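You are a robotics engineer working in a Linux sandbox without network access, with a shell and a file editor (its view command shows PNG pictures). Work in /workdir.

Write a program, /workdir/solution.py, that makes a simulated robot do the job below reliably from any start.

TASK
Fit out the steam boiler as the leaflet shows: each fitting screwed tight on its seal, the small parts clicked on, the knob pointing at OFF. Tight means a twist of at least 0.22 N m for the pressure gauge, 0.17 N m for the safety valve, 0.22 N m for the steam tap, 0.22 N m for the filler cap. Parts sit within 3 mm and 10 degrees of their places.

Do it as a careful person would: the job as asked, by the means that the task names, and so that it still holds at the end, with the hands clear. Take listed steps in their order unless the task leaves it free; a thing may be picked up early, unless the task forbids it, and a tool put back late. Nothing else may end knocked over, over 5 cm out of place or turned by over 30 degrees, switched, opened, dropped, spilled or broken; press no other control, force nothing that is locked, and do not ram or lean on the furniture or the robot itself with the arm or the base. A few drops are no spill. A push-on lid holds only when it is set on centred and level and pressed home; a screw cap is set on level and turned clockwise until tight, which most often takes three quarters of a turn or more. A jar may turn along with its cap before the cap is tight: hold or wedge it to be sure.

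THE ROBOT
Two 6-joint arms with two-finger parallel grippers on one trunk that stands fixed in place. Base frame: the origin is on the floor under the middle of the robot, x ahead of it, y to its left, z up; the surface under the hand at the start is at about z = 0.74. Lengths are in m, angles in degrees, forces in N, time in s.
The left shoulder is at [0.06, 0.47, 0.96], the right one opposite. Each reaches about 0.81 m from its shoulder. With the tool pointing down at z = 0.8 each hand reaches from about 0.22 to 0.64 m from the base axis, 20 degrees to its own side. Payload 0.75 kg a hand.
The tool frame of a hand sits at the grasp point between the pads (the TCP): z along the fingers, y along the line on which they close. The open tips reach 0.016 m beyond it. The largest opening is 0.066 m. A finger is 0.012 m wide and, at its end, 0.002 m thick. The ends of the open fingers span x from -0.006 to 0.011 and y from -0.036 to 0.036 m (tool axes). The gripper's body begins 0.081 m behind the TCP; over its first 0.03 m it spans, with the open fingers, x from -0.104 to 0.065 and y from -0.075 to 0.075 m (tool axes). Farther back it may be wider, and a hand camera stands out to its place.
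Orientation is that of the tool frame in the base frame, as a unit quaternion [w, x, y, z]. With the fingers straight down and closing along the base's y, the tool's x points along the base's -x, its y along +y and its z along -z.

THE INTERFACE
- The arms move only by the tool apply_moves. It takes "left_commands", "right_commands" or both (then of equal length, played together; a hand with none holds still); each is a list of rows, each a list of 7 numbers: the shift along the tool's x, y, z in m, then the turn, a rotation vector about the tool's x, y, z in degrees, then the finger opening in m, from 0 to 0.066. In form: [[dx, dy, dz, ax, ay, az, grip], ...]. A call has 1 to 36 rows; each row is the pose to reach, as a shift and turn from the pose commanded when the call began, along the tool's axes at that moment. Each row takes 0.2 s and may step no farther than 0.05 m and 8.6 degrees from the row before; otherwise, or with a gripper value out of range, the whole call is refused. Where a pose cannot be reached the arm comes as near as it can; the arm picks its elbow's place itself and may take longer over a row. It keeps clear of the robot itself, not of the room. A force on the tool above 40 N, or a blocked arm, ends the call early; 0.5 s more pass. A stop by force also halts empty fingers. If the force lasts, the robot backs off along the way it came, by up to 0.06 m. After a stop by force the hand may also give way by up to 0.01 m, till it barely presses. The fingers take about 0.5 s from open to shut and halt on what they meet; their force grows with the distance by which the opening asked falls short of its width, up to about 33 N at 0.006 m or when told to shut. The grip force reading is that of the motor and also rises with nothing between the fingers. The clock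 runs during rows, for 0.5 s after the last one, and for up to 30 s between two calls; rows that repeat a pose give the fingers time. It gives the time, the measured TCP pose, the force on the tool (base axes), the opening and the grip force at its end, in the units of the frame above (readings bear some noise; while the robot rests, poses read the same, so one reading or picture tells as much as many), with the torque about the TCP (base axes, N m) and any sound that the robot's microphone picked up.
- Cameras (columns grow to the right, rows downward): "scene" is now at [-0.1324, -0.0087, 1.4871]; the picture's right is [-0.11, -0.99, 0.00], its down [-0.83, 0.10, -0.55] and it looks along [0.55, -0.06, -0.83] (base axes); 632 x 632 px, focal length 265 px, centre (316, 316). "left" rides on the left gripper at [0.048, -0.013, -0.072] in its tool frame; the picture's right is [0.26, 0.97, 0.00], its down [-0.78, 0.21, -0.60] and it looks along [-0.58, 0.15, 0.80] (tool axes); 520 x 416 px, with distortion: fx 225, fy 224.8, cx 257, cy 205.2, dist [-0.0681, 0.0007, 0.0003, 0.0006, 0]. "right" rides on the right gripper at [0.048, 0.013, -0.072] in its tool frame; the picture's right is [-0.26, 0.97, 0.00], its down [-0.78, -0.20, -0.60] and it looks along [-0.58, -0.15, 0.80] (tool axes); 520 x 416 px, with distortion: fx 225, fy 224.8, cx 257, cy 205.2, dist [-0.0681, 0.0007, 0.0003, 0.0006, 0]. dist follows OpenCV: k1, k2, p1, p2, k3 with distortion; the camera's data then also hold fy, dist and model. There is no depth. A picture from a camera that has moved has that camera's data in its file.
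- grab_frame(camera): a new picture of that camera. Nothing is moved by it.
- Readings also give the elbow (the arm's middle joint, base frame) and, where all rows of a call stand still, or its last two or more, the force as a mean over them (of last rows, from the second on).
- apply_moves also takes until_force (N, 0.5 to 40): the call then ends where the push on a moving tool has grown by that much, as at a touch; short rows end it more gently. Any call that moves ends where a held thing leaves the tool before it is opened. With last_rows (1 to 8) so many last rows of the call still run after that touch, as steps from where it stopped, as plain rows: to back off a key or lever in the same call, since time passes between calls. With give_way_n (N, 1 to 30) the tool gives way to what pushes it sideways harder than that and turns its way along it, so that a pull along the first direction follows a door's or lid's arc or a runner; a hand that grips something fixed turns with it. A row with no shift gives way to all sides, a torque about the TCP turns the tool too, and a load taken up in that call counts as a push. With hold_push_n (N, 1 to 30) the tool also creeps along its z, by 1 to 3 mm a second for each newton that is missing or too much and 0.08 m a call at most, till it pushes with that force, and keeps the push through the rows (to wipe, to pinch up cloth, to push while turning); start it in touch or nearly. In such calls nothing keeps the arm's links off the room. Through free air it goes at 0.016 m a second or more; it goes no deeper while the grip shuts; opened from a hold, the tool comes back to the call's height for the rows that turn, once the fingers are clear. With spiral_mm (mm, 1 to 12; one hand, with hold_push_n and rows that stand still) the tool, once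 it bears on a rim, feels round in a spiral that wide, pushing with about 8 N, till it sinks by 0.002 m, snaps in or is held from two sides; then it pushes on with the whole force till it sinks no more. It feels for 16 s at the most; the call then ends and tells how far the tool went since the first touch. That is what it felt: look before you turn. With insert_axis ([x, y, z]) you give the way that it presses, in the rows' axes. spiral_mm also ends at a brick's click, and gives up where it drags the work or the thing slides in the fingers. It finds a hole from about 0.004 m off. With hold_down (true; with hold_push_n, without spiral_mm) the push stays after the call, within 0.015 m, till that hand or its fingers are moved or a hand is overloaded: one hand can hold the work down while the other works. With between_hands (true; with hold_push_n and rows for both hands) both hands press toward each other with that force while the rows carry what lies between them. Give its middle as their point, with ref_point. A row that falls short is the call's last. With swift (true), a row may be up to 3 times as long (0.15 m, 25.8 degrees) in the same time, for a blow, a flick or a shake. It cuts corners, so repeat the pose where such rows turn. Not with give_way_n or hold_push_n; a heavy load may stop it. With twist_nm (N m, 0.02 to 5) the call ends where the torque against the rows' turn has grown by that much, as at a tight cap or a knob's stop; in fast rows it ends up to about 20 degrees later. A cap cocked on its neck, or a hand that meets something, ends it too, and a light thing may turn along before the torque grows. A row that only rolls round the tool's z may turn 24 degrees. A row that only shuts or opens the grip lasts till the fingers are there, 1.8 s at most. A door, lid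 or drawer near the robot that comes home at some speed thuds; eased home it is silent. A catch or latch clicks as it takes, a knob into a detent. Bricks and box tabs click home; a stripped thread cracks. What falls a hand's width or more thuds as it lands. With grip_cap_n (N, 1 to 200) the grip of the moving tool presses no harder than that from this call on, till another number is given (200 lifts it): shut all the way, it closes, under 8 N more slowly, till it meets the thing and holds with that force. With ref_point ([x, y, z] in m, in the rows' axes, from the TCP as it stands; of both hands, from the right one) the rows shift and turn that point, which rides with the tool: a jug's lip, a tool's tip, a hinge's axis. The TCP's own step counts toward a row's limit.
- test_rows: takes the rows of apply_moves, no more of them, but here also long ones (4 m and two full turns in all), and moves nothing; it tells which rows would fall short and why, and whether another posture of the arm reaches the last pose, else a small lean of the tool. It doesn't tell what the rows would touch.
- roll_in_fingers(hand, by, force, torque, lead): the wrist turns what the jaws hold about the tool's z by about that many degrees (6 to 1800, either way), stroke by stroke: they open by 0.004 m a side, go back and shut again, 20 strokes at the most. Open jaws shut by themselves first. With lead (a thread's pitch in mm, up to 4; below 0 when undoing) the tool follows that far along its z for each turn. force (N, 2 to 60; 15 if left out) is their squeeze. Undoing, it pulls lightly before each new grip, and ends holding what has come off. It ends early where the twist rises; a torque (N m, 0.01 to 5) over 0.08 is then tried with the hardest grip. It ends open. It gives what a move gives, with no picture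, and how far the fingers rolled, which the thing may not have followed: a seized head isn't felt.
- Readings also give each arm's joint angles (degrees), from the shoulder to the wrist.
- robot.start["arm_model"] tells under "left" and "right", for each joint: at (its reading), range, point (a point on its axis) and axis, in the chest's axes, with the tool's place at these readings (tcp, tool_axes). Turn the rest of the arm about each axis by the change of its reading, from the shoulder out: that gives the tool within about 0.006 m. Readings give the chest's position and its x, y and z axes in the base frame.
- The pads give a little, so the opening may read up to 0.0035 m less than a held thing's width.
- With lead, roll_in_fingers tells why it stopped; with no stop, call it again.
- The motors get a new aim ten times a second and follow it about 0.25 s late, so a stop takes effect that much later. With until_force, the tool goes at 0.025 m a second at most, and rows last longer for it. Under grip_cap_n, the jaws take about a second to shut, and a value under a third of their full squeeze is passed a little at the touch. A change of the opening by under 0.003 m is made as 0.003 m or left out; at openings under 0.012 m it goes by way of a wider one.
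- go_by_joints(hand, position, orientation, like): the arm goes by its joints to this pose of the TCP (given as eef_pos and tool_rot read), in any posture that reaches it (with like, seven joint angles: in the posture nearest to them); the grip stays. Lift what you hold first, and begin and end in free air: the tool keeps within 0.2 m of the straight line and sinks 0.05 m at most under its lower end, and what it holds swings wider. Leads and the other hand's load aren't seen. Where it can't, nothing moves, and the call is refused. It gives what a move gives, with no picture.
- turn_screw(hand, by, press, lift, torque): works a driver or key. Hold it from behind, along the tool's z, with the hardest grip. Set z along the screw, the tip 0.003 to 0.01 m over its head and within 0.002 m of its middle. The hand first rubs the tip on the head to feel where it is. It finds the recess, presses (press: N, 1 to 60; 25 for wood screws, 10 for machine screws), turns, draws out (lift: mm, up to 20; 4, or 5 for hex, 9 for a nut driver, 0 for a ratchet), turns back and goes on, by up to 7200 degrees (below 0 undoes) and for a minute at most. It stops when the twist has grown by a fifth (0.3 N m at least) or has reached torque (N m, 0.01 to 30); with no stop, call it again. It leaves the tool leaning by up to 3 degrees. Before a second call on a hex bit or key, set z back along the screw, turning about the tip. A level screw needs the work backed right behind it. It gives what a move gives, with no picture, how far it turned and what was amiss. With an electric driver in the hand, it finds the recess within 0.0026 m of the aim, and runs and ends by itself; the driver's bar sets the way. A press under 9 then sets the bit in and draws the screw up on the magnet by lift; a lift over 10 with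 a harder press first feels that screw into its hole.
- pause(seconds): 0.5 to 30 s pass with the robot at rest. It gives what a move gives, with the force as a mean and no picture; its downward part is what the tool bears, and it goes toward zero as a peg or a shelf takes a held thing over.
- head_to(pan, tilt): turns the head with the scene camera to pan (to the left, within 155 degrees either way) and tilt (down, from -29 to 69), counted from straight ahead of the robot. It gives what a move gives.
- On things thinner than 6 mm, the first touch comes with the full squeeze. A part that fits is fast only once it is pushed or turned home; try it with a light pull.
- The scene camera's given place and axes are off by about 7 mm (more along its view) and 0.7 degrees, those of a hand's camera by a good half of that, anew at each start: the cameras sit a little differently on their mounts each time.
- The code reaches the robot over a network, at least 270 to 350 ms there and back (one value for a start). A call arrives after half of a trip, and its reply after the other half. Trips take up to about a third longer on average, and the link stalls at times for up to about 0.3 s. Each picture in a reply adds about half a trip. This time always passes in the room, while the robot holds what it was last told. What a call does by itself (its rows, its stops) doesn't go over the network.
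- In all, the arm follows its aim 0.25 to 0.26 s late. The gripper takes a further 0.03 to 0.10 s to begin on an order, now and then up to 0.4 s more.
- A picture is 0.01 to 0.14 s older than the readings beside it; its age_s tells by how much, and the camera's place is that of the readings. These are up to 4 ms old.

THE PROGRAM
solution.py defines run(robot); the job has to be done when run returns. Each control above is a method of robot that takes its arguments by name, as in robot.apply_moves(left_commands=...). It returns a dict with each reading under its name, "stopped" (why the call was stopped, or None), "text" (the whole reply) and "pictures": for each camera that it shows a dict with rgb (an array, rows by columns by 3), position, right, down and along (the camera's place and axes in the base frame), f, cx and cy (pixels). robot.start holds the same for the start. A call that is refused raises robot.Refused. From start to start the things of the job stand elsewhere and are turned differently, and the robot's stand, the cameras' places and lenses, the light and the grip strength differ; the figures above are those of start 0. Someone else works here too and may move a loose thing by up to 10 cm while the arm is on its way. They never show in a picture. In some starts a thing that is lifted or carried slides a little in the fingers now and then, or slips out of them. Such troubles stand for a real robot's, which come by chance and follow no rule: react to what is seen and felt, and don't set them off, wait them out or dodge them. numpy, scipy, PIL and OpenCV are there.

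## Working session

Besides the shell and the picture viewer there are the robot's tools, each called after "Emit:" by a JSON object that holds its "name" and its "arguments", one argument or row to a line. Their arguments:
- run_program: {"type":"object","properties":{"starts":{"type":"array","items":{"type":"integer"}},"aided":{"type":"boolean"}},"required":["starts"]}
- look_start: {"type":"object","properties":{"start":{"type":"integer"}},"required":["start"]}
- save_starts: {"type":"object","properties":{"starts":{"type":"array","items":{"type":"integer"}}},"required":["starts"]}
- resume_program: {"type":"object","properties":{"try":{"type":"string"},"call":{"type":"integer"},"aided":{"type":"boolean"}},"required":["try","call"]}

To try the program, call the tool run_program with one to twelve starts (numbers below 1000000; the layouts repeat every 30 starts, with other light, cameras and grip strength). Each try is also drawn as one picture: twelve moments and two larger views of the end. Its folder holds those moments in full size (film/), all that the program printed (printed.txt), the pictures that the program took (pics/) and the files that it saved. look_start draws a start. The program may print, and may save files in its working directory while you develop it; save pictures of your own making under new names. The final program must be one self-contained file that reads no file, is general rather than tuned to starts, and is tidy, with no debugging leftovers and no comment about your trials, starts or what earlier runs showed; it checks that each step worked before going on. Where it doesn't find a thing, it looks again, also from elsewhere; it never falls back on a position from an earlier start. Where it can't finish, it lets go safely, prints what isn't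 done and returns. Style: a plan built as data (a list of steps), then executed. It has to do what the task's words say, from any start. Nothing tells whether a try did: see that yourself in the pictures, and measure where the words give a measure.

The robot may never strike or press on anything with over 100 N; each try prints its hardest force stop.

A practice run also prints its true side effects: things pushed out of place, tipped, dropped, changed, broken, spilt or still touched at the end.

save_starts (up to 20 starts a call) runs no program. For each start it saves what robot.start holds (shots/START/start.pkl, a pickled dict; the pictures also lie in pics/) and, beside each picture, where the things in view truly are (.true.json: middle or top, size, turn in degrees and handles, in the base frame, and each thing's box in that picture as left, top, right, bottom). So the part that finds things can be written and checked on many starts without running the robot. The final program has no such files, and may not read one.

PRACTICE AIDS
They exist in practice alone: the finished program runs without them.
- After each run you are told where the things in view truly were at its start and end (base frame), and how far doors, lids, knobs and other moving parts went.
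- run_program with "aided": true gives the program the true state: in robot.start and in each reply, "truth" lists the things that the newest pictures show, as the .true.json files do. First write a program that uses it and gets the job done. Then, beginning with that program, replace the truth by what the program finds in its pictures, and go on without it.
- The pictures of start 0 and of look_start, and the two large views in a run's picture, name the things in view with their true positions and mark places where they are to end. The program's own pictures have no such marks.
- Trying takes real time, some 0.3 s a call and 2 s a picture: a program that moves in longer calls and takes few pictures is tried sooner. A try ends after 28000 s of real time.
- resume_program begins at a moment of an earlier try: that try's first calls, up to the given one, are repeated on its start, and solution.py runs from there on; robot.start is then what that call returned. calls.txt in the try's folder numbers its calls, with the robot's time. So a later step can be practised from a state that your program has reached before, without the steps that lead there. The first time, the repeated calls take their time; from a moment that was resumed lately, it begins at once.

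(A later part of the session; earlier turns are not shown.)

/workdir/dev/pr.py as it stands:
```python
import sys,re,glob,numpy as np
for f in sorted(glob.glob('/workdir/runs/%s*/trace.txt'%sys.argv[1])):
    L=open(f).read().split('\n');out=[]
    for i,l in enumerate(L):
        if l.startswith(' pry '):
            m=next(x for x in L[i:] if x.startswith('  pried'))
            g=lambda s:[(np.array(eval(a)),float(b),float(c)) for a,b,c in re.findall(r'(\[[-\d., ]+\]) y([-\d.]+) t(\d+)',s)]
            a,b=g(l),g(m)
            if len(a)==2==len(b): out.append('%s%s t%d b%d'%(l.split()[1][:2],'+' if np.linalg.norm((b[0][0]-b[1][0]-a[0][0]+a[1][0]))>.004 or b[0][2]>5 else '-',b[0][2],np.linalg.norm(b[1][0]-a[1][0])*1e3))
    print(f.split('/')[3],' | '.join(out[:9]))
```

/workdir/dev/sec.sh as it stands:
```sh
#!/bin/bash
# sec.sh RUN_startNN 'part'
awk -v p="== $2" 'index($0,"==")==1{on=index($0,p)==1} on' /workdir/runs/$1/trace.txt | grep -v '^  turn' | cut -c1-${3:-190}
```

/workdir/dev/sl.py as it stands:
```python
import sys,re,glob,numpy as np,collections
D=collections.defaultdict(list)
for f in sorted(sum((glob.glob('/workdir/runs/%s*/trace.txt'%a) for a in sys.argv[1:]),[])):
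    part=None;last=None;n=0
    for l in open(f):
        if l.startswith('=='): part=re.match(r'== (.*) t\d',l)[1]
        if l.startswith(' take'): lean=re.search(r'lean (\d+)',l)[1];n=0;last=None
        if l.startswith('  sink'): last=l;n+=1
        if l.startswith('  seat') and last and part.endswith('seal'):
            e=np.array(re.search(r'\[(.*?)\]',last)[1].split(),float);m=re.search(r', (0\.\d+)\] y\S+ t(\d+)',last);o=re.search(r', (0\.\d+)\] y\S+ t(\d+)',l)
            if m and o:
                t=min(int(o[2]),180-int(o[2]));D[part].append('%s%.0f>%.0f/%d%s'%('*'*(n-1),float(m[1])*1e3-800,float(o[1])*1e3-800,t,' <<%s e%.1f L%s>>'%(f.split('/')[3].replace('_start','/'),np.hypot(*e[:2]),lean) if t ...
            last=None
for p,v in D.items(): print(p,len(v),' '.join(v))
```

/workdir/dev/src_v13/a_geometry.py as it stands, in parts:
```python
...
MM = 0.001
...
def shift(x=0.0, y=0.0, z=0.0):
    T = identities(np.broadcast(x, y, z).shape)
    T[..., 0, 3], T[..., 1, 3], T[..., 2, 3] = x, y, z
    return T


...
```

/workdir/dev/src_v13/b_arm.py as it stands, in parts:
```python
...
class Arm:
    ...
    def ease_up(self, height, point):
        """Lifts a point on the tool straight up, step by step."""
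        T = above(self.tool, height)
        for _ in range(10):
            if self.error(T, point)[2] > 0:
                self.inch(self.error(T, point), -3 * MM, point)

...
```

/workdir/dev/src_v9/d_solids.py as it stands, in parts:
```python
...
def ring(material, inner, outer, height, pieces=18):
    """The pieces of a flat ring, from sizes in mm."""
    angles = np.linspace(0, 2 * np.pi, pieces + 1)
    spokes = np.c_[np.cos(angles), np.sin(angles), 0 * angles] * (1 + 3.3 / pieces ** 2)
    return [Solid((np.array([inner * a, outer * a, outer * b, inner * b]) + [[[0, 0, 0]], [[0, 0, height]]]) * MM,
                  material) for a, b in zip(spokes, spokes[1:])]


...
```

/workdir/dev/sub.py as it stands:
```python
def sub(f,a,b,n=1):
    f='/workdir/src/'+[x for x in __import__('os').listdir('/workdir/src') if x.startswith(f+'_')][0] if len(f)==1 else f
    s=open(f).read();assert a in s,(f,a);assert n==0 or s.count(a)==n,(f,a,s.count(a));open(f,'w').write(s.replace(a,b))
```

Emit:
{"name": "run_program", "arguments": {
  "starts": [123,137,139,135,150,152,154,157,161,164],
  "aided": true
}}

```text
start 123: the program ran to its end; ended at 1153 s after 574 calls; force stops 0; side effects: none; picture: runs/092_start123/film.png
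truly, at the start (base frame, m): blue seal middle [0.525, 0.284, 0.764], turned -96.0 degrees; red seal middle [0.518, 0.215, 0.764], turned -96.0 degrees; green seal middle [0.6, 0.277, 0.764], turned -96.0 degrees; black seal middle [0.593, 0.207, 0.764], turned -96.0 degrees; strainer middle [0.365, 0.198, 0.759], turned -171.0 degrees; pressure gauge middle [0.68, -0.437, 0.762], turned -82.0 degrees; safety valve middle [0.655, -0.26, 0.753], turned 134.0 degrees; steam tap middle [0.36, -0.508, 0.751], turned -130.0 degrees; filler cap middle [0.564, -0.52, 0.763], turned -152.0 degrees; red handwheel middle [0.465, -0.489, 0.748], turned -86.0 degrees; red lamp lens middle [0.48, 0.363, 0.748], turned 23.0 degrees; green lamp lens middle [0.403, 0.263, 0.748], turned -41.0 degrees; heat knob middle [0.363, -0.137, 0.75], turned -179.0 degrees; blue outlet stopper middle [0.347, 0.147, 0.75], turned 113.0 degrees; seal board middle [0.561, 0.246, 0.754], turned -96.0 degrees; stopper stand middle [0.355, -0.255, 0.75], turned -90.0 degrees
truly, at the end (base frame, m): blue seal middle [0.576, 0.227, 0.764], turned -101.0 degrees; red seal middle [0.562, 0.161, 0.764], turned -104.0 degrees; green seal middle [0.546, -0.145, 0.847], turned -142.0 degrees; black seal middle [0.639, 0.141, 0.766], turned -102.0 degrees; strainer middle [0.365, 0.198, 0.759], turned -171.0 degrees; pressure gauge middle [0.68, -0.437, 0.762], turned -82.0 degrees; safety valve middle [0.655, -0.26, 0.753], turned 134.0 degrees; steam tap middle [0.36, -0.508, 0.751], turned -130.0 degrees; filler cap middle [0.564, -0.52, 0.763], turned -152.0 degrees; red handwheel middle [0.465, -0.489, 0.748], turned -86.0 degrees; red lamp lens middle [0.48, 0.363, 0.748], turned 23.0 degrees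; green lamp lens middle [0.403, 0.263, 0.748], turned -41.0 degrees; heat knob middle [0.363, -0.137, 0.75], turned -179.0 degrees; blue outlet stopper middle [0.347, 0.147, 0.75], turned 113.0 degrees; stopper stand middle [0.355, -0.255, 0.75], turned -90.0 degrees; fitting board middle [0.537, -0.354, 0.75], turned -99.0 degrees
END t1153 cpu 183 c574 black seal FAILED

start 137: the program ran to its end; ended at 1006 s after 580 calls; force stops 0; side effects: none; picture: runs/092_start137/film.png
truly, at the start (base frame, m): blue seal middle [0.38, 0.309, 0.764], turned -82.0 degrees; red seal middle [0.39, 0.239, 0.764], turned -82.0 degrees; green seal middle [0.454, 0.319, 0.764], turned -82.0 degrees; black seal middle [0.464, 0.25, 0.764], turned -82.0 degrees; strainer middle [0.487, 0.415, 0.759], turned 53.0 degrees; pressure gauge middle [0.587, -0.222, 0.762], turned -86.0 degrees; safety valve middle [0.571, -0.362, 0.763], turned 40.0 degrees; steam tap middle [0.635, -0.504, 0.751], turned -139.0 degrees; filler cap middle [0.344, -0.39, 0.763], turned 74.0 degrees; red handwheel middle [0.344, -0.104, 0.748], turned 23.0 degrees; red lamp lens middle [0.345, -0.015, 0.748], turned 101.0 degrees; green lamp lens middle [0.349, 0.066, 0.748], turned 67.0 degrees; heat knob middle [0.421, -0.256, 0.75], turned 79.0 degrees; blue outlet stopper middle [0.531, -0.246, 0.75], turned 49.0 degrees; seal board middle [0.424, 0.28, 0.754], turned -82.0 degrees; stopper stand middle [0.355, -0.255, 0.75], turned -90.0 degrees
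truly, at the end (base frame, m): blue seal middle [0.545, 0.055, 0.847], turned 52.0 degrees; red seal middle [0.544, -0.045, 0.847], turned 103.0 degrees; green seal middle [0.544, -0.145, 0.847], turned -89.0 degrees; black seal middle [0.452, 0.054, 0.847], turned -149.0 degrees; strainer middle [0.487, 0.415, 0.759], turned 53.0 degrees; pressure gauge middle [0.587, -0.222, 0.762], turned -86.0 degrees; safety valve middle [0.571, -0.362, 0.763], turned 40.0 degrees; steam tap middle [0.635, -0.504, 0.751], turned -139.0 degrees; filler cap middle [0.344, -0.39, 0.763], turned 74.0 degrees; red handwheel middle [0.344, -0.104, 0.748], turned 23.0 degrees; red lamp lens middle [0.345, -0.015, 0.748], turned 101.0 degrees; green lamp lens middle [0.349, 0.066, 0.748], turned 67.0 degrees; heat knob middle [0.421, -0.256, 0.75], turned 79.0 degrees; blue outlet stopper middle [0.531, -0.246, 0.75], turned 49.0 degrees; stopper stand middle [0.355, -0.255, 0.75], turned -90.0 degrees; seal board middle [0.423, 0.279, 0.754], turned -84.0 degrees
END t1006 cpu 104 c580 green seal +1

start 139: the program ran to its end; ended at 1208 s after 622 calls; force stops 0; side effects: none; picture: runs/092_start139/film.png
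truly, at the start (base frame, m): blue seal middle [0.46, 0.4, 0.764], turned -90.0 degrees; red seal middle [0.46, 0.33, 0.764], turned -90.0 degrees; green seal middle [0.535, 0.4, 0.764], turned -90.0 degrees; black seal middle [0.535, 0.33, 0.764], turned -90.0 degrees; strainer middle [0.348, 0.356, 0.759], turned -2.0 degrees; pressure gauge middle [0.291, 0.05, 0.762], turned -156.0 degrees; safety valve middle [0.629, -0.188, 0.753], turned -87.0 degrees; steam tap middle [0.411, -0.326, 0.754], turned -17.0 degrees; filler cap middle [0.4, -0.199, 0.768], turned -25.0 degrees; red handwheel middle [0.304, -0.227, 0.748], turned -54.0 degrees; red lamp lens middle [0.455, 0.521, 0.748], turned 139.0 degrees; heat knob middle [0.27, -0.366, 0.75], turned 110.0 degrees; blue outlet stopper middle [0.295, 0.17, 0.75], turned -167.0 degrees; stopper stand middle [0.305, -0.155, 0.75], turned -90.0 degrees; seal board middle [0.5, 0.365, 0.754], turned -90.0 degrees; fitting board middle [0.506, -0.269, 0.75], turned -85.0 degrees
truly, at the end (base frame, m): red seal middle [0.495, 0.344, 0.764], turned -80.0 degrees; green seal middle [0.497, -0.043, 0.86], turned -59.0 degrees; black seal middle [0.403, 0.154, 0.847], turned -42.0 degrees; strainer middle [0.348, 0.356, 0.759], turned -2.0 degrees; pressure gauge middle [0.291, 0.05, 0.762], turned -156.0 degrees; safety valve middle [0.629, -0.188, 0.753], turned -87.0 degrees; steam tap middle [0.411, -0.326, 0.754], turned -17.0 degrees; filler cap middle [0.4, -0.199, 0.768], turned -25.0 degrees; red handwheel middle [0.304, -0.227, 0.748], turned -54.0 degrees; red lamp lens middle [0.455, 0.521, 0.748], turned 139.0 degrees; heat knob middle [0.27, -0.366, 0.75], turned 110.0 degrees; blue outlet stopper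 middle [0.295, 0.17, 0.75], turned -167.0 degrees; seal board middle [0.528, 0.385, 0.754], turned -79.0 degrees; fitting board middle [0.506, -0.269, 0.75], turned -85.0 degrees; stopper stand middle [0.305, -0.155, 0.75], turned -90.0 degrees
END t1208 cpu 184 c622 black seal +2; green seal FAILED

start 135: the program ran to its end; ended at 1005 s after 590 calls; force stops 0; side effects: none; picture: runs/092_start135/film.png
truly, at the start (base frame, m): red seal middle [0.449, 0.272, 0.764], turned -85.0 degrees; green seal middle [0.518, 0.348, 0.764], turned -85.0 degrees; black seal middle [0.523, 0.278, 0.764], turned -85.0 degrees; strainer middle [0.336, 0.214, 0.759], turned 31.0 degrees; pressure gauge middle [0.306, -0.06, 0.762], turned 142.0 degrees; safety valve middle [0.448, -0.229, 0.753], turned 105.0 degrees; steam tap middle [0.419, -0.442, 0.751], turned 64.0 degrees; filler cap middle [0.291, -0.376, 0.763], turned 170.0 degrees; red handwheel middle [0.582, -0.503, 0.748], turned -18.0 degrees; red lamp lens middle [0.274, 0.042, 0.748], turned 52.0 degrees; green lamp lens middle [0.407, 0.193, 0.748], turned 29.0 degrees; heat knob middle [0.372, -0.345, 0.75], turned 140.0 degrees; blue outlet stopper middle [0.656, -0.178, 0.75], turned 98.0 degrees; stopper stand middle [0.305, -0.255, 0.75], turned -90.0 degrees; fitting board middle [0.505, -0.325, 0.75], turned -80.0 degrees; seal board middle [0.486, 0.31, 0.754], turned -85.0 degrees
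truly, at the end (base frame, m): red seal middle [0.495, -0.047, 0.86], turned -167.0 degrees; green seal middle [0.495, -0.146, 0.847], turned -121.0 degrees; black seal middle [0.402, 0.056, 0.847], turned 178.0 degrees; strainer middle [0.281, 0.2, 0.759], turned 29.0 degrees; pressure gauge middle [0.306, -0.06, 0.762], turned 142.0 degrees; safety valve middle [0.448, -0.229, 0.753], turned 105.0 degrees; steam tap middle [0.419, -0.442, 0.751], turned 64.0 degrees; filler cap middle [0.291, -0.376, 0.763], turned 170.0 degrees; red handwheel middle [0.582, -0.503, 0.748], turned -18.0 degrees; red lamp lens middle [0.274, 0.042, 0.748], turned 52.0 degrees; green lamp lens middle [0.407, 0.192, 0.748], turned 28.0 degrees; heat knob middle [0.372, -0.345, 0.75], turned 140.0 degrees; blue outlet stopper middle [0.656, -0.178, 0.75], turned 98.0 degrees; stopper stand middle [0.305, -0.255, 0.75], turned -90.0 degrees; seal board middle [0.478, 0.292, 0.754], turned -79.0 degrees; fitting board middle [0.505, -0.325, 0.75], turned -80.0 degrees
END t1005 cpu 119 c590 red seal FAILED

start 150: the program ran to its end; ended at 1010 s after 467 calls; force stops 0; side effects: none; picture: runs/092_start150/film.png
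truly, at the start (base frame, m): red seal middle [0.421, 0.317, 0.764], turned -118.0 degrees; green seal middle [0.52, 0.344, 0.764], turned -118.0 degrees; black seal middle [0.487, 0.282, 0.764], turned -118.0 degrees; strainer middle [0.291, 0.23, 0.759], turned 105.0 degrees; pressure gauge middle [0.568, -0.437, 0.762], turned 49.0 degrees; safety valve middle [0.642, -0.297, 0.753], turned 118.0 degrees; steam tap middle [0.306, -0.402, 0.751], turned 27.0 degrees; filler cap middle [0.57, -0.311, 0.773], turned 96.0 degrees; red handwheel middle [0.374, -0.261, 0.748], turned -95.0 degrees; green lamp lens middle [0.317, -0.006, 0.748], turned -40.0 degrees; heat knob middle [0.69, -0.181, 0.75], turned -176.0 degrees; blue outlet stopper middle [0.388, -0.465, 0.75], turned -123.0 degrees; stopper stand middle [0.305, -0.205, 0.75], turned -90.0 degrees; fitting board middle [0.5, -0.305, 0.75], turned -90.0 degrees; seal board middle [0.473, 0.329, 0.754], turned -118.0 degrees
truly, at the end (base frame, m): blue seal middle [0.494, 0.106, 0.847], turned 59.0 degrees; red seal middle [0.495, 0.005, 0.847], turned 41.0 degrees; green seal middle [0.496, -0.094, 0.847], turned -143.0 degrees; black seal middle [0.485, 0.269, 0.765], turned -116.0 degrees; strainer middle [0.291, 0.23, 0.759], turned 105.0 degrees; pressure gauge middle [0.568, -0.437, 0.762], turned 49.0 degrees; safety valve middle [0.642, -0.297, 0.753], turned 118.0 degrees; steam tap middle [0.306, -0.402, 0.751], turned 27.0 degrees; filler cap middle [0.57, -0.311, 0.773], turned 96.0 degrees; red handwheel middle [0.374, -0.261, 0.748], turned -95.0 degrees; red lamp lens middle [0.598, 0.043, 0.748], turned 179.0 degrees; green lamp lens middle [0.317, -0.006, 0.748], turned -40.0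 degrees; heat knob middle [0.69, -0.181, 0.75], turned -176.0 degrees; blue outlet stopper middle [0.388, -0.465, 0.75], turned -123.0 degrees; seal board middle [0.471, 0.324, 0.754], turned -119.0 degrees; stopper stand middle [0.305, -0.205, 0.75], turned -90.0 degrees
END t1010 cpu 254 c467 black seal FAILED; green seal +1

start 152: the program ran to its end; ended at 1208 s after 661 calls; force stops 0; side effects: none; picture: runs/092_start152/film.png
truly, at the start (base frame, m): blue seal middle [0.54, 0.315, 0.764], turned -68.0 degrees; red seal middle [0.566, 0.25, 0.764], turned -68.0 degrees; green seal middle [0.61, 0.343, 0.764], turned -68.0 degrees; black seal middle [0.636, 0.278, 0.764], turned -68.0 degrees; strainer middle [0.333, 0.272, 0.759], turned -127.0 degrees; pressure gauge middle [0.337, -0.143, 0.762], turned 113.0 degrees; safety valve middle [0.58, -0.449, 0.763], turned -31.0 degrees; steam tap middle [0.666, -0.078, 0.751], turned -86.0 degrees; filler cap middle [0.606, -0.383, 0.773], turned -116.0 degrees; red handwheel middle [0.528, -0.553, 0.748], turned -112.0 degrees; red lamp lens middle [0.327, 0.062, 0.748], turned -59.0 degrees; green lamp lens middle [0.562, 0.145, 0.748], turned 55.0 degrees; heat knob middle [0.336, -0.434, 0.75], turned 135.0 degrees; blue outlet stopper middle [0.421, -0.275, 0.75], turned 83.0 degrees; stopper stand middle [0.355, -0.255, 0.75], turned -90.0 degrees; fitting board middle [0.577, -0.393, 0.75], turned -90.0 degrees
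truly, at the end (base frame, m): blue seal middle [0.544, 0.055, 0.847], turned -158.0 degrees; red seal middle [0.545, -0.045, 0.847], turned -134.0 degrees; green seal middle [0.545, -0.146, 0.847], turned -5.0 degrees; black seal middle [0.658, 0.304, 0.765], turned -55.0 degrees; strainer middle [0.333, 0.272, 0.759], turned -127.0 degrees; pressure gauge middle [0.337, -0.143, 0.762], turned 113.0 degrees; safety valve middle [0.58, -0.449, 0.763], turned -31.0 degrees; steam tap middle [0.666, -0.078, 0.751], turned -86.0 degrees; filler cap middle [0.606, -0.383, 0.773], turned -116.0 degrees; red handwheel middle [0.528, -0.553, 0.748], turned -112.0 degrees; red lamp lens middle [0.327, 0.062, 0.748], turned -59.0 degrees; green lamp lens middle [0.562, 0.145, 0.748], turned 55.0 degrees; heat knob middle [0.336, -0.434, 0.75], turned 135.0 degrees; blue outlet stopper middle [0.421, -0.275, 0.75], turned 83.0 degrees; stopper stand middle [0.355, -0.255, 0.75], turned -90.0 degrees; fitting board middle [0.577, -0.393, 0.75], turned -90.0 degrees
END t1208 cpu 129 c661 black seal FAILED; green seal +1

start 154: the program ran to its end; ended at 1020 s after 575 calls; force stops 0; side effects: none; picture: runs/092_start154/film.png
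truly, at the start (base frame, m): red seal middle [0.545, 0.313, 0.764], turned -58.0 degrees; black seal middle [0.609, 0.353, 0.764], turned -58.0 degrees; strainer middle [0.352, 0.345, 0.759], turned 160.0 degrees; safety valve middle [0.307, -0.347, 0.753], turned 113.0 degrees; steam tap middle [0.301, -0.278, 0.751], turned -166.0 degrees; filler cap middle [0.648, -0.114, 0.763], turned 159.0 degrees; red handwheel middle [0.414, -0.27, 0.748], turned 94.0 degrees; green lamp lens middle [0.324, 0.14, 0.748], turned -125.0 degrees; heat knob middle [0.337, -0.037, 0.75], turned -26.0 degrees; blue outlet stopper middle [0.516, -0.121, 0.75], turned -1.0 degrees; stopper stand middle [0.355, -0.155, 0.75], turned -90.0 degrees; fitting board middle [0.55, -0.255, 0.75], turned -90.0 degrees; seal board middle [0.56, 0.364, 0.754], turned -58.0 degrees
truly, at the end (base frame, m): blue seal middle [0.544, 0.155, 0.847], turned 75.0 degrees; red seal middle [0.545, 0.055, 0.847], turned -62.0 degrees; black seal middle [0.452, 0.156, 0.847], turned -61.0 degrees; strainer middle [0.352, 0.345, 0.759], turned 160.0 degrees; pressure gauge middle [0.621, 0.038, 0.762], turned 136.0 degrees; safety valve middle [0.307, -0.347, 0.753], turned 113.0 degrees; steam tap middle [0.301, -0.278, 0.751], turned -166.0 degrees; filler cap middle [0.648, -0.114, 0.763], turned 159.0 degrees; red handwheel middle [0.414, -0.27, 0.748], turned 94.0 degrees; red lamp lens middle [0.643, 0.128, 0.748], turned 6.0 degrees; green lamp lens middle [0.324, 0.14, 0.748], turned -125.0 degrees; heat knob middle [0.337, -0.037, 0.75], turned -26.0 degrees; stopper stand middle [0.355, -0.155, 0.75], turned -90.0 degrees; seal board middle [0.561, 0.337, 0.754], turned -66.0 degrees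; fitting board middle [0.55, -0.255, 0.75], turned -90.0 degrees
END t1020 cpu 133 c575 red seal +1

start 157: the program ran to its end; ended at 853 s after 529 calls; force stops 0; side effects: none; picture: runs/092_start157/film.png
truly, at the start (base frame, m): blue seal middle [0.441, 0.448, 0.764], turned -54.0 degrees; red seal middle [0.482, 0.391, 0.764], turned -54.0 degrees; green seal middle [0.502, 0.492, 0.764], turned -54.0 degrees; black seal middle [0.543, 0.435, 0.764], turned -54.0 degrees; strainer middle [0.309, 0.444, 0.759], turned -17.0 degrees; pressure gauge middle [0.49, -0.227, 0.772], turned 36.0 degrees; safety valve middle [0.326, 0.063, 0.753], turned -97.0 degrees; steam tap middle [0.277, -0.228, 0.751], turned 92.0 degrees; filler cap middle [0.64, -0.113, 0.763], turned -146.0 degrees; red handwheel middle [0.393, -0.296, 0.748], turned -108.0 degrees; green lamp lens middle [0.572, 0.279, 0.748], turned -122.0 degrees; heat knob middle [0.275, -0.036, 0.75], turned -177.0 degrees; blue outlet stopper middle [0.47, -0.334, 0.75], turned -109.0 degrees; stopper stand middle [0.305, -0.105, 0.75], turned -90.0 degrees; fitting board middle [0.484, -0.169, 0.75], turned -90.0 degrees; seal board middle [0.494, 0.443, 0.754], turned -54.0 degrees
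truly, at the end (base frame, m): blue seal middle [0.494, 0.205, 0.847], turned 180.0 degrees; red seal middle [0.495, 0.105, 0.847], turned 16.0 degrees; green seal middle [0.495, 0.006, 0.847], turned -113.0 degrees; black seal middle [0.403, 0.204, 0.847], turned 178.0 degrees; strainer middle [0.309, 0.444, 0.759], turned -17.0 degrees; pressure gauge middle [0.49, -0.227, 0.772], turned 36.0 degrees; safety valve middle [0.326, 0.063, 0.753], turned -97.0 degrees; steam tap middle [0.277, -0.228, 0.751], turned 92.0 degrees; filler cap middle [0.64, -0.113, 0.763], turned -146.0 degrees; red handwheel middle [0.393, -0.296, 0.748], turned -108.0 degrees; heat knob middle [0.275, -0.036, 0.75], turned -177.0 degrees; blue outlet stopper middle [0.47, -0.334, 0.75], turned -109.0 degrees; seal board middle [0.519, 0.445, 0.754], turned -62.0 degrees; fitting board middle [0.484, -0.169, 0.75], turned -90.0 degrees; stopper stand middle [0.305, -0.105, 0.75], turned -90.0 degrees
END t853 cpu 103 c529 red seal +1

start 161: the program ran to its end; ended at 939 s after 555 calls; force stops 0; side effects: none; picture: runs/092_start161/film.png
truly, at the start (base frame, m): blue seal middle [0.332, 0.28, 0.764], turned -68.0 degrees; red seal middle [0.358, 0.215, 0.764], turned -68.0 degrees; green seal middle [0.401, 0.308, 0.764], turned -68.0 degrees; black seal middle [0.428, 0.243, 0.764], turned -68.0 degrees; strainer middle [0.606, 0.095, 0.759], turned -137.0 degrees; pressure gauge middle [0.291, -0.201, 0.762], turned 163.0 degrees; safety valve middle [0.649, -0.309, 0.752], turned 117.0 degrees; steam tap middle [0.602, -0.11, 0.751], turned 167.0 degrees; filler cap middle [0.499, -0.331, 0.773], turned -127.0 degrees; red handwheel middle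 [0.298, -0.054, 0.748], turned -152.0 degrees; red lamp lens middle [0.329, 0.086, 0.748], turned -66.0 degrees; green lamp lens middle [0.287, 0.066, 0.748], turned 62.0 degrees; heat knob middle [0.33, -0.369, 0.75], turned -18.0 degrees; blue outlet stopper middle [0.318, -0.441, 0.75], turned -138.0 degrees; stopper stand middle [0.305, -0.305, 0.75], turned -90.0 degrees; fitting board middle [0.488, -0.421, 0.75], turned -67.0 degrees
truly, at the end (base frame, m): blue seal middle [0.495, 0.005, 0.847], turned 120.0 degrees; red seal middle [0.495, -0.095, 0.847], turned -107.0 degrees; green seal middle [0.494, -0.196, 0.847], turned 50.0 degrees; black seal middle [0.403, 0.005, 0.847], turned 131.0 degrees; strainer middle [0.606, 0.095, 0.759], turned -137.0 degrees; pressure gauge middle [0.291, -0.201, 0.762], turned 163.0 degrees; safety valve middle [0.649, -0.309, 0.752], turned 117.0 degrees; steam tap middle [0.602, -0.11, 0.751], turned 167.0 degrees; filler cap middle [0.499, -0.331, 0.773], turned -127.0 degrees; red handwheel middle [0.298, -0.054, 0.748], turned -152.0 degrees; red lamp lens middle [0.329, 0.086, 0.748], turned -66.0 degrees; green lamp lens middle [0.287, 0.066, 0.748], turned 62.0 degrees; heat knob middle [0.33, -0.369, 0.75], turned -18.0 degrees; blue outlet stopper middle [0.318, -0.441, 0.75], turned -138.0 degrees; stopper stand middle [0.305, -0.305, 0.75], turned -90.0 degrees; fitting board middle [0.488, -0.421, 0.75], turned -67.0 degrees
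END t939 cpu 100 c555

start 164: the program ran to its end; ended at 1135 s after 645 calls; force stops 0; side effects: none; picture: runs/092_start164/film.png
truly, at the start (base frame, m): blue seal middle [0.483, 0.463, 0.764], turned -63.0 degrees; red seal middle [0.515, 0.4, 0.764], turned -63.0 degrees; green seal middle [0.551, 0.496, 0.764], turned -63.0 degrees; black seal middle [0.582, 0.434, 0.764], turned -63.0 degrees; strainer middle [0.306, 0.284, 0.759], turned 25.0 degrees; pressure gauge middle [0.594, -0.116, 0.772], turned -124.0 degrees; safety valve middle [0.4, -0.085, 0.752], turned -14.0 degrees; steam tap middle [0.44, -0.319, 0.751], turned -168.0 degrees; filler cap middle [0.6, 0.006, 0.763], turned 81.0 degrees; red handwheel middle [0.315, -0.243, 0.748], turned 25.0 degrees; red lamp lens middle [0.449, 0.318, 0.748], turned 90.0 degrees; heat knob middle [0.285, -0.033, 0.75], turned 53.0 degrees; blue outlet stopper middle [0.377, -0.06, 0.75], turned -77.0 degrees; stopper stand middle [0.305, -0.105, 0.75], turned -90.0 degrees; seal board middle [0.535, 0.449, 0.754], turned -63.0 degrees; fitting board middle [0.526, -0.185, 0.75], turned -86.0 degrees
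truly, at the end (base frame, m): blue seal middle [0.486, 0.472, 0.764], turned -55.0 degrees; red seal middle [0.494, 0.106, 0.847], turned 64.0 degrees; green seal middle [0.496, 0.005, 0.847], turned -43.0 degrees; black seal middle [0.403, 0.205, 0.847], turned 169.0 degrees; strainer middle [0.306, 0.284, 0.759], turned 25.0 degrees; pressure gauge middle [0.594, -0.116, 0.772], turned -124.0 degrees; safety valve middle [0.4, -0.085, 0.752], turned -14.0 degrees; steam tap middle [0.44, -0.319, 0.751], turned -168.0 degrees; filler cap middle [0.6, 0.006, 0.763], turned 81.0 degrees; red handwheel middle [0.315, -0.243, 0.748], turned 25.0 degrees; red lamp lens middle [0.298, 0.032, 0.748], turned 137.0 degrees; green lamp lens middle [0.601, 0.176, 0.748], turned 128.0 degrees; heat knob middle [0.285, -0.033, 0.75], turned 53.0 degrees; blue outlet stopper middle [0.377, -0.06, 0.75], turned -77.0 degrees; seal board middle [0.538, 0.466, 0.754], turned -55.0 degrees; stopper stand middle [0.305, -0.105, 0.75], turned -90.0 degrees
END t1135 cpu 143 c645 black seal +1
```

```bash
cd /workdir && grep -E ', try |^FAILED|Traceback' runs/092_*/trace.txt | cut -c10-125; python dev/pr.py 092; python dev/sl.py 092; python dev/pr.py 091; python dev/pr.py 090
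```

```text
start123/trace.txt:black seal, try 1: no hand can get at the black seal
start123/trace.txt:black seal, try 2: the black seal lies otherwise than it seemed
start123/trace.txt:black seal, try 3: no hand can get at the black seal
start123/trace.txt:black seal, try 4: something is in the way of the left hand
start123/trace.txt:FAILED black seal
start135/trace.txt:red seal, try 1: the red seal is not where it was
start135/trace.txt:red seal, try 2: the red seal has stayed where it was
start135/trace.txt:red seal, try 3: the red seal has stayed where it was
start135/trace.txt:red seal, try 4: the red seal does not come into line
start135/trace.txt:FAILED red seal
start137/trace.txt:green seal, try 1: the fingers missed the green seal
start139/trace.txt:black seal, try 1: the green lens is not where it was
start139/trace.txt:black seal, try 2: no hand can get at the black seal
start139/trace.txt:green seal, try 1: the left arm was stopped: stopped in row 11 (left hand): the held thing left t
start139/trace.txt:green seal, try 2: the fingers missed the green seal
start139/trace.txt:green seal, try 3: the green seal is not on its stud
start139/trace.txt:green seal, try 4: the right arm was stopped: stopped in row 1 (right hand): the held thing left 
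start139/trace.txt:FAILED green seal
start150/trace.txt:black seal, try 1: the black seal is nowhere to be seen
start150/trace.txt:FAILED black seal
start150/trace.txt:green seal, try 1: the fingers missed the green seal
start152/trace.txt:black seal, try 1: no hand can get under the black seal
start152/trace.txt:black seal, try 2: no hand can get under the black seal
start152/trace.txt:black seal, try 3: no hand can get under the black seal
start152/trace.txt:black seal, try 4: no hand can get under the black seal
start152/trace.txt:FAILED black seal
start152/trace.txt:green seal, try 1: the fingers missed the green seal
start154/trace.txt:red seal, try 1: the red seal is not where it was
start157/trace.txt:red seal, try 1: the red seal is not where it was
start164/trace.txt:black seal, try 1: no hand can get at the black seal
092_start123 bl+ t12 b2 | bl+ t12 b6 | bl+ t17 b6 | bl+ t17 b9 | bl+ t17 b5 | bl+ t17 b6 | bl+ t17 b7 | bl+ t17 b9 | bl+ t17 b5
092_start135 bl+ t25 b1 | bl+ t29 b4 | gr+ t54 b2
092_start137 bl+ t29 b1 | gr+ t55 b1
092_start139 bl+ t19 b0 | bl+ t19 b5 | bl+ t19 b6 | bl+ t19 b8 | bl+ t19 b3 | bl+ t19 b5 | bl+ t19 b5 | bl+ t13 b6 | bl+ t17 b0
092_start150 bl+ t25 b0 | gr+ t56 b2
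092_start152 bl+ t16 b0 | bl+ t24 b5 | bl+ t24 b0 | bl+ t24 b4 | bl+ t24 b6 | bl+ t24 b0 | bl+ t24 b6 | bl+ t24 b0 | bl+ t24 b0
092_start154 bl- t0 b4 | bl+ t17 b3 | bl+ t25 b6 | bl+ t25 b8 | gr+ t59 b1
092_start157 bl+ t29 b0 | gr+ t59 b0
092_start161 bl+ t24 b1 | bl+ t29 b6 | gr- t0 b2 | gr+ t57 b3
092_start164 bl+ t16 b3 | bl+ t16 b1 | bl+ t17 b6 | bl+ t17 b6 | bl+ t31 b4 | gr+ t59 b2
green seal 10 *63>54/16 64>57/6 *64>60/21 65>60/22 64>50/12 62>47/0 63>61/10 63>47/0 65>47/0 64>58/16
black seal 7 73>72/1 *73>71/1 71>47/0 73>72/1 72>72/1 72>47/0 *74>47/0
red seal 7 *60>60/3 *62>62/1 *63>63/2 63>63/1 62>62/1 *60>60/2 *63>63/1
blue seal 6 *63>63/2 *63>63/2 *63>63/1 *63>63/1 62>62/1 *63>63/2
091_start123 bl- t0 b2 | bl- t0 b2 | bl+ t30 b7 | gr- t0 b3 | gr+ t59 b1
091_start126 bl+ t29 b1 | gr+ t58 b0
091_start128 bl+ t30 b3 | gr+ t58 b1
091_start129 bl+ t30 b2 | gr+ t54 b1
091_start133 bl+ t30 b6 | gr+ t59 b0
091_start135 bl- t0 b0 | bl- t0 b0 | bl- t0 b0 | bl- t0 b0 | bl- t0 b1 | bl- t0 b0 | bl- t0 b0 | bl- t0 b0 | bl- t0 b0
091_start137 bl+ t13 b11 | bl+ t14 b10 | bl+ t14 b13 | bl+ t10 b3 | bl+ t0 b0 | bl+ t29 b4 | gr+ t59 b0
091_start139 bl+ t25 b9 | gr+ t59 b1
090_start100 bl+ t29 b3 | gr+ t65 b0
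090_start102 bl+ t13 b10 | bl+ t14 b10 | bl+ t29 b10 | gr+ t57 b0
090_start103 bl+ t29 b1 | gr+ t64 b0
090_start108 bl+ t25 b5 | gr+ t59 b1
090_start118 bl+ t26 b6 | gr+ t58 b1
090_start91 bl+ t29 b5 | gr+ t57 b3
090_start94 bl+ t31 b8 | gr+ t59 b0
090_start95 bl+ t26 b9 | gr+ t59 b0
```

```bash
cd /workdir && cat dev/tp.py; grep -E 'pry|pried' runs/091_start137/trace.txt | head -4; grep -E 'pry|pried' runs/092_start123/trace.txt | head -6; grep -E 'pry|pried' runs/092_start152/trace.txt | head -8
```

```text
"""tp.py RUN a-b : fingertip paths in my frame"""
from off import *
W,V=world(sys.argv[1]);a,b=map(int,sys.argv[2].split('-'))
for i,(n,k,o) in enumerate(W.L):
    if a<=W.cnt[i]<=b:
        if n=='note:fit': W.adopt(k['errors'],W.doubt);print('   fit',k['kind'],k['name'],'%.2f'%k['merit'],(k['T'][:3,3]*1e3).round(1),'t%.0f'%tilt_of(k['T']))
        elif n=='apply_moves':
            s='left' if 'left_commands' in k else 'right';arm=W.arms[s];arm.take_reading(o)
            tips=apply(arm.tool,TIP+np.outer([1,-1],[0,arm.width/2,0]))*1e3
            print(W.cnt[i],s[0],tips[tips[:,2].argmin()].round(1),'F',arm.force.round())
 pry black seal c51 [0.464, 0.25, 0.764] y-82.0 t0 [0.424, 0.28, 0.754] y-82.0 t0
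  pried c79 (array([447., 239., 765.]), 13) [0.453, 0.235, 0.766] y-83.0 t13 [0.418, 0.27, 0.754] y-85.0 t0
 pry black seal c79 [0.453, 0.235, 0.766] y-83.0 t13 [0.418, 0.27, 0.754] y-85.0 t0
  pried c108 (array([436., 227., 768.]), 14) [0.444, 0.224, 0.766] y-87.0 t14 [0.412, 0.262, 0.754] y-90.0 t0
 pry black seal c53 [0.593, 0.207, 0.764] y-96.0 t0 [0.561, 0.246, 0.754] y-96.0 t0
  pried c85 (array([598., 205., 764.]), 12) [0.597, 0.205, 0.766] y-96.0 t12 [0.562, 0.244, 0.754] y-96.0 t0
 pry black seal c85 [0.597, 0.205, 0.766] y-96.0 t12 [0.562, 0.244, 0.754] y-96.0 t0
  pried c113 (array([601., 200., 764.]), 12) [0.6, 0.199, 0.766] y-96.0 t12 [0.566, 0.239, 0.754] y-96.0 t0
 pry black seal c113 [0.6, 0.199, 0.766] y-96.0 t12 [0.566, 0.239, 0.754] y-96.0 t0
  pried c139 (array([606., 193., 765.]), 18) [0.605, 0.193, 0.766] y-93.0 t17 [0.57, 0.234, 0.754] y-97.0 t0
 pry black seal c61 [0.636, 0.278, 0.764] y-68.0 t0 [0.59, 0.298, 0.754] y-68.0 t0
  pried c87 (array([637., 287., 766.]), 16) [0.639, 0.281, 0.766] y-65.0 t16 [0.59, 0.298, 0.754] y-68.0 t0
 pry black seal c87 [0.639, 0.281, 0.766] y-65.0 t16 [0.59, 0.298, 0.754] y-68.0 t0
  pried c120 (array([642., 294., 764.]), 24) [0.644, 0.289, 0.765] y-61.0 t24 [0.594, 0.301, 0.754] y-67.0 t0
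 pry black seal c120 [0.644, 0.289, 0.765] y-61.0 t24 [0.594, 0.301, 0.754] y-67.0 t0
  pried c120 (array([642., 294., 764.]), 24) [0.644, 0.289, 0.765] y-61.0 t24 [0.594, 0.301, 0.754] y-67.0 t0
 pry black seal c129 [0.644, 0.289, 0.765] y-61.0 t24 [0.594, 0.301, 0.754] y-67.0 t0
  pried c155 (array([645., 297., 764.]), 25) [0.648, 0.293, 0.765] y-60.0 t24 [0.597, 0.304, 0.754] y-66.0 t0
```

```bash
cd /workdir/dev && python tp.py 091_start137 51-79; python tp.py 092_start123 53-113; python tp.py 091_start126 50-85 | head -40
```

```text
52 r [ 289.9 -391.7 1045.3] F [10.  3.  4.]
53 l [470.6 280.3 797.9] F [-8.  1.  5.]
   fit confirm black seal 0.82 [456.9 253.6 763.3] t0
55 l [474.1 278.9 778.9] F [-17.   3.   5.]
   fit confirm black seal 0.59 [456.4 252.8 762.7] t0
57 l [472.2 279.9 770.7] F [6. 0. 5.]
58 l [470.8 279.4 763.7] F [0. 2. 6.]
59 l [469.2 278.9 759.4] F [-10.   3.   5.]
60 l [470.3 278.7 757.6] F [-17.   3.   6.]
61 l [471.9 278.2 757.5] F [ 7. -0.  2.]
62 l [471.9 276.9 758.3] F [-0.  1.  2.]
63 l [471.  275.2 760.1] F [ 2. -0.  2.]
64 l [469.2 273.7 760.4] F [-4.  1.  5.]
65 l [468.7 273.1 759.6] F [-0.  1.  3.]
66 l [466.4 273.2 757.5] F [-9.  2.  4.]
67 l [466.8 271.9 758. ] F [-7.  2.  6.]
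68 l [466.7 271.5 758.5] F [ 7. -1. -9.]
69 l [467.  271.4 762.1] F [  8.  -2. -10.]
70 l [468.6 270.9 766. ] F [ 16.  -3. -10.]
71 l [464.1 268.7 773.7] F [16. -2. -8.]
72 l [460.3 260.  773.3] F [20. -2. -8.]
73 l [457.3 258.9 811.4] F [ 4. -1. -9.]
74 l [413.1 247.6 861.3] F [15. -8. -3.]
76 l [399.1 258.6 859.4] F [-14.   8.  -1.]
78 l [430.6 291.8 841.8] F [ 3. -2.  6.]
54 r [ 291.4 -385.8 1043.4] F [12.  3.  5.]
55 l [581.4 231.6 804.4] F [ 2. -0.  5.]
   fit confirm black seal 0.65 [593.1 206.8 761.2] t0
57 l [577.3 233.5 774.4] F [-3.  0.  5.]
   fit confirm black seal 0.69 [593.2 206.7 760.9] t0
59 l [576.7 233.8 768.1] F [-13.   3.   7.]
60 l [578.2 233.4 764.9] F [-14.   4.   7.]
61 l [579.1 233.2 761.6] F [-10.   3.   6.]
62 l [580.2 232.3 759.5] F [-7.  1.  5.]
63 l [579.9 232.2 759.1] F [-3.  1.  4.]
64 l [579.8 232.9 758.2] F [3. 0. 4.]
65 l [576.2 232.7 756. ] F [-3. -0.  5.]
66 l [576.7 232.8 755.5] F [-8.  1.  6.]
67 l [579.5 233.7 755.8] F [-4.  1.  4.]
68 l [578.4 232.6 755.5] F [-9.  1.  6.]
69 l [578.5 231.9 756. ] F [-10.   3.   6.]
70 l [579.6 229.9 757.6] F [-5.  2.  5.]
71 l [580.5 228.4 756.6] F [-8.  2.  6.]
72 l [580.7 227.3 757.3] F [-6.  2.  6.]
73 l [581.6 225.7 757.5] F [-11.   4.   7.]
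74 l [581.6 226.  757.2] F [ 1.  0. -8.]
75 l [581.4 225.2 759.7] F [  4.  -2. -11.]
76 l [582.1 226.2 763.8] F [  4.  -2. -10.]
77 l [582.2 223.1 778.9] F [ 1.  1. -9.]
78 l [589.6 213.7 783.6] F [-15.   5.   4.]
79 l [588.1 212.2 821.1] F [ 6. -2. -9.]
80 l [571.5 215.6 843.1] F [ 3. -1. -8.]
82 l [571.9 231.  856.2] F [-18.  10.  -1.]
84 l [597.3 242.3 838.8] F [ 3. -1.  5.]
86 l [584.2 231.8 799.8] F [ 4. -0.  5.]
   fit confirm black seal 0.77 [597.2 204.1 762.4] t12
88 l [582.9 230.9 779.6] F [3. 0. 5.]
   fit confirm black seal 0.77 [596.9 204.1 762.6] t12
90 l [580.4 231.6 768.6] F [-15.   4.   7.]
91 l [580.8 230.  765.1] F [-14.   4.   7.]
92 l [582.1 228.7 763.1] F [-10.   3.   7.]
93 l [582.1 228.5 761.1] F [-6.  2.  6.]
94 l [581.1 230.6 756.9] F [-13.   4.   6.]
95 l [582.  229.4 757.9] F [-11.   4.   7.]
96 l [583.9 227.8 760. ] F [-4.  2.  6.]
97 l [584.8 225.9 759.3] F [-8.  2.  6.]
98 l [584.3 225.5 756.9] F [-13.   5.   8.]
99 l [585.9 223.9 758.3] F [-12.   4.   7.]
100 l [587.3 222.6 760.2] F [-11.   4.   7.]
101 l [586.7 222.4 758.6] F [-13.   4.   7.]
102 l [586.9 221.6 760.9] F [  8.  -1. -10.]
103 l [586.9 222.2 763.7] F [  3.  -2. -10.]
104 l [586.1 222.6 767.5] F [ 7. -2. -9.]
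105 l [587.7 219.6 780.5] F [-2.  1. -8.]
106 l [593.4 210.6 783.6] F [-16.   5.   5.]
107 l [591.9 209.6 820.1] F [ 4. -2. -8.]
108 l [605.8 238.3 848.8] F [-20.   9.  -1.]
110 l [607.4 206.7 842.7] F [-26.   9.  -0.]
112 l [592.2 234.3 847.6] F [ 3. -1.  5.]
51 r [ 313.6 -569.2  885.3] F [13. -2. -1.]
53 r [ 624.3 -596.1  982.4] F [-22.   3.  -4.]
55 r [ 302.9 -453.4 1045.2] F [12.  2.  4.]
56 l [467.4 324.2 798.4] F [-3. -0.  4.]
   fit confirm black seal 0.91 [452.8 297.2 762.5] t0
58 l [468.6 322.4 777.9] F [2. 0. 5.]
   fit confirm black seal 0.83 [452.8 296.9 762.3] t0
60 l [466.5 322.9 769.3] F [-11.   2.   6.]
61 l [466.3 323.6 764.5] F [-16.   2.   5.]
62 l [467.6 323.4 760.8] F [-12.   2.   6.]
63 l [467.4 323.2 759.4] F [-13.   2.   6.]
64 l [468.9 323.3 758.1] F [-9.  2.  5.]
65 l [468.5 321.5 758.9] F [-11.  -0.   5.]
66 l [468.5 321.2 758.9] F [-11.   1.   4.]
67 l [466.1 319.6 757.6] F [-13.   1.   4.]
68 l [464.8 317.8 757.9] F [-12.  -0.   4.]
69 l [463.8 316.1 759.7] F [-17.   1.   5.]
70 l [463.7 316.1 759.6] F [-12.   2.   4.]
71 l [463.4 316.1 757.6] F [-18.   0.   5.]
72 l [463.8 316.  758.7] F [ 3. -0. -8.]
73 l [464.  315.7 762.1] F [ 1. -0. -8.]
74 l [464.9 316.3 766.7] F [ 4. -1. -8.]
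75 l [459.8 310.9 771.2] F [18. -1. -8.]
76 l [457.1 303.6 774. ] F [18.  0. -7.]
77 l [454.8 303.9 813. ] F [ 6.  0. -9.]
78 l [428.1 296.2 845.5] F [15. -5. -3.]
80 l [484.7 360.7 841.1] F [ 4. -2.  5.]
82 l [466.4 269.7 844.7] F [ 4. -2.  5.]
84 l [455.8 296.  813.5] F [ 5. -3.  5.]
   fit confirm black seal 0.98 [446.9 290.9 763.1] t29
```

```bash
cd /workdir/dev && python - <<'EOF'
from sub import sub
sub('i','''        path = shift(0, ring.radius - np.array([-4 * MM, under, under + 3.5 * MM, 0.018]),
                     np.repeat([-4.5 * MM, max(0.011, 0.7 * ring.radius)], 2))
''','''        path = shift(0, ring.radius - np.array([-4 * MM, under, under + 6 * MM, under + 0.014]),
                     np.array([-4.5, -4.5, 6.5, 11]) * MM)
''')
sub('j','arm.ease_up(6 * MM, tip)','arm.ease_up(2.5 * MM, tip)')
sub('j','np.linspace(4, 7.6, 4)','np.linspace(4, 6.4, 4)')
EOF
cd /workdir; dev/sec.sh 092_start135 'red seal' 170; dev/sec.sh 092_start137 'green seal' 170; dev/sec.sh 092_start139 'green seal' 170
```

```text
== red seal t604 c338
 take red seal c338 left hold 0 lean 30 [0.456, 0.278, 0.764] y-84.0 t0
   unseen c357 w24.9 [-0.05, 0.04] [0.462, 0.279, 0.762] y-20.0 t90
red seal, try 1: the red seal is not where it was
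  set c368 [340. 324. 742.] t0 [0.462, 0.279, 0.762] y-20.0 t90
 take red seal c375 left hold 3 lean 19 [0.462, 0.279, 0.762] y-20.0 t90
  held c391 w2.0 g21 [0.71, 0.71] [-1.2 -0.4  0.2 10.7 -0.3 -2.4] [0.46, 0.276, 0.812] y15.0 t108
  set c403 [333. 323. 742.] t0 [0.333, 0.32, 0.742] y-130.0 t0
 take red seal c403 left hold 1 lean 30 [0.333, 0.32, 0.742] y-130.0 t0
   unseen c427 w24.9 [0.12, 0.26] [0.331, 0.322, 0.742] y-143.0 t0
red seal, try 2: the red seal has stayed where it was
 take red seal c437 left hold 1 lean 30 [0.331, 0.322, 0.742] y-143.0 t0
   unseen c451 w24.9 [0.12, 0.24] [0.331, 0.322, 0.742] y-142.0 t0
red seal, try 3: the red seal has stayed where it was
  shove red seal c461 t806 [330. 324. 744.] tilt 0 [0.331, 0.322, 0.742] y-142.0 t0 1.1 left tips way -15 h11
  sink c480 n14 [-0.6  0.2 -1.5  0.1  1.9] w0.0 F6 [0.331, 0.322, 0.742] y-142.0 t0 
   creep c487 [ 1. -1.  1.] [0, 0, -1, -1, 0, 0, 1] F5
 take red seal c505 left hold 1 lean 45 [0.331, 0.322, 0.742] y-142.0 t0
  held c524 w24.6 g0 [1.0] [ 0.3 -0.2  0.3  0.7  0.3  0.7] [0.337, 0.323, 0.791] y-131.0 t4
   sight c535 [-0.1  0.6  5.1  1.6 -0. ] [0.97] [0.495, -0.045, 0.867] y-142.0 t2
  sink c542 n4 [-0.2 -0.4 -0.   1.4  0.6] w24.6 F8 [0.495, -0.045, 0.863] y-141.0 t2 
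  sink c553 n0 [ 0.  -0.6 -5.3  1.2 -1.1] w24.9 F16 [0.495, -0.046, 0.863] y-141.0 t1 
  sink c558 n0 [ 0.1 -0.2 -2.1  0.8 -0.8] w24.6 F15 [0.495, -0.046, 0.863] y-143.0 t2 
  sink c560 n0 [-0.  -0.1 -0.8  0.7 -0.1] w24.6 F18 [0.495, -0.045, 0.863] y-143.0 t2 
red seal, try 4: the red seal does not come into line
FAILED red seal
  set c583 [327. 324. 742.] t0 [0.495, -0.047, 0.86] y-167.0 t44
END t1005 cpu 119 c590 red seal FAILED
== green seal t341 c172
 pry green seal c172 [0.453, 0.32, 0.764] y-82.0 t0 [0.423, 0.281, 0.754] y-82.0 t0
  pried c202 (array([451., 331., 765.]), 56) [0.459, 0.327, 0.763] y-85.0 t55 [0.424, 0.282, 0.754] y-82.0 t0
 take green seal c202 left hold 3 lean 17 [0.459, 0.327, 0.763] y-85.0 t55
  held c217 w3.4 g18 [0.91] [-1.5 -0.7  0.4  8.5 -1.1 -3.9] [0.456, 0.323, 0.808] y-81.0 t72
  set c228 [309.   8. 742.] t0 [0.314, 0.005, 0.742] y-115.0 t0
 take green seal c228 right hold 1 lean 15 [0.314, 0.005, 0.742] y-115.0 t0
green seal, try 1: the fingers missed the green seal
 take green seal c259 right hold 0 lean 15 [0.317, 0.0, 0.742] y-131.0 t0
  held c276 w6.8 g19 [0.86] [-0.7  0.2 -0.3  0.7 -1.6 -0.2] [0.315, -0.004, 0.788] y-133.0 t1
   sight c290 [ 0.1 -0.4  5.5 -0.5  0.5] [0.92] [0.545, -0.146, 0.871] y-88.0 t0
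  sink c300 n2 [ 1.3  0.6  1.7 -0.6  0.6] w6.8 F6 [0.546, -0.145, 0.866] y-88.0 t0 
  sink c311 n0 [-0.7 -0.4 -0.2 -0.2  0.4] w6.8 F18 [0.544, -0.145, 0.864] y-88.0 t0 
  seat c315 [-0.4  0.  18.2] tilt 19.6 head -162 [0.544, -0.145, 0.86] y-89.0 t21
  push c344 n17 left 1.5 click 0 r lean 16 [-0.9  0.3] [0.544, -0.145, 0.847] y-89.0 t0
  seat c348 [-0.6  0.1  4.6] tilt 0.9 head -165 [0.544, -0.145, 0.847] y-89.0 t0
ck green_seal 348
== green seal t894 c440
 pry green seal c440 [0.557, 0.421, 0.764] y-80.0 t0 [0.529, 0.381, 0.754] y-80.0 t0
  pried c465 (array([563., 405., 764.]), 59) [0.557, 0.411, 0.763] y-48.0 t59 [0.528, 0.378, 0.754] y-80.0 t0
 take green seal c465 left hold 2 lean 13 [0.557, 0.411, 0.763] y-48.0 t59
  held c482 w3.7 g18 [0.29, 0.87] [  0.7   0.1  -2.1 -18.3  -0.8  -0. ] [0.558, 0.414, 0.811] y-23.0 t77
green seal, try 1: the left arm was stopped: stopped in row 11 (left hand): the held thing left the tool; the commanded pose is now the measured one
 take green seal c494 left hold 1 lean 60 [0.406, 0.466, 0.754] y101.0 t90
green seal, try 2: the fingers missed the green seal
 take green seal c513 left hold 1 lean 37 [0.423, 0.47, 0.742] y124.0 t0
  held c528 w3.7 g20 [0.87] [-2.3  0.1 -1.  -0.7 -1.2 -0.6] [0.419, 0.47, 0.791] y120.0 t1
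   sight c541 [ 0.6  0.3  5.  -0.2  0.2] [0.88] [0.495, -0.044, 0.87] y-52.0 t1
  sink c548 n4 [ 0.5 -0.1  0.8 -0.2  0.3] w3.7 F7 [0.496, -0.044, 0.865] y-53.0 t1 
  seat c552 [ 0.7  0.9 18.3] tilt 17.1 head -171 [0.495, -0.044, 0.86] y-51.0 t22
  push c582 n18 left 7.9 click 0 l lean 39 [0.7 1.6] [0.496, -0.045, 0.859] y-54.0 t25
  seat c586 [ 0.1 -0.2 17. ] tilt 24.8 head -174 [0.496, -0.045, 0.859] y-54.0 t25
green seal, try 3: the green seal is not on its stud
 take green seal c598 right hold 3 lean 50 [0.496, -0.045, 0.859] y-54.0 t25
green seal, try 4: the right arm was stopped: stopped in row 1 (right hand): the held thing left the tool; the commanded pose is now the measured one
FAILED green seal
END t1208 cpu 184 c622 black seal +2; green seal FAILED
```

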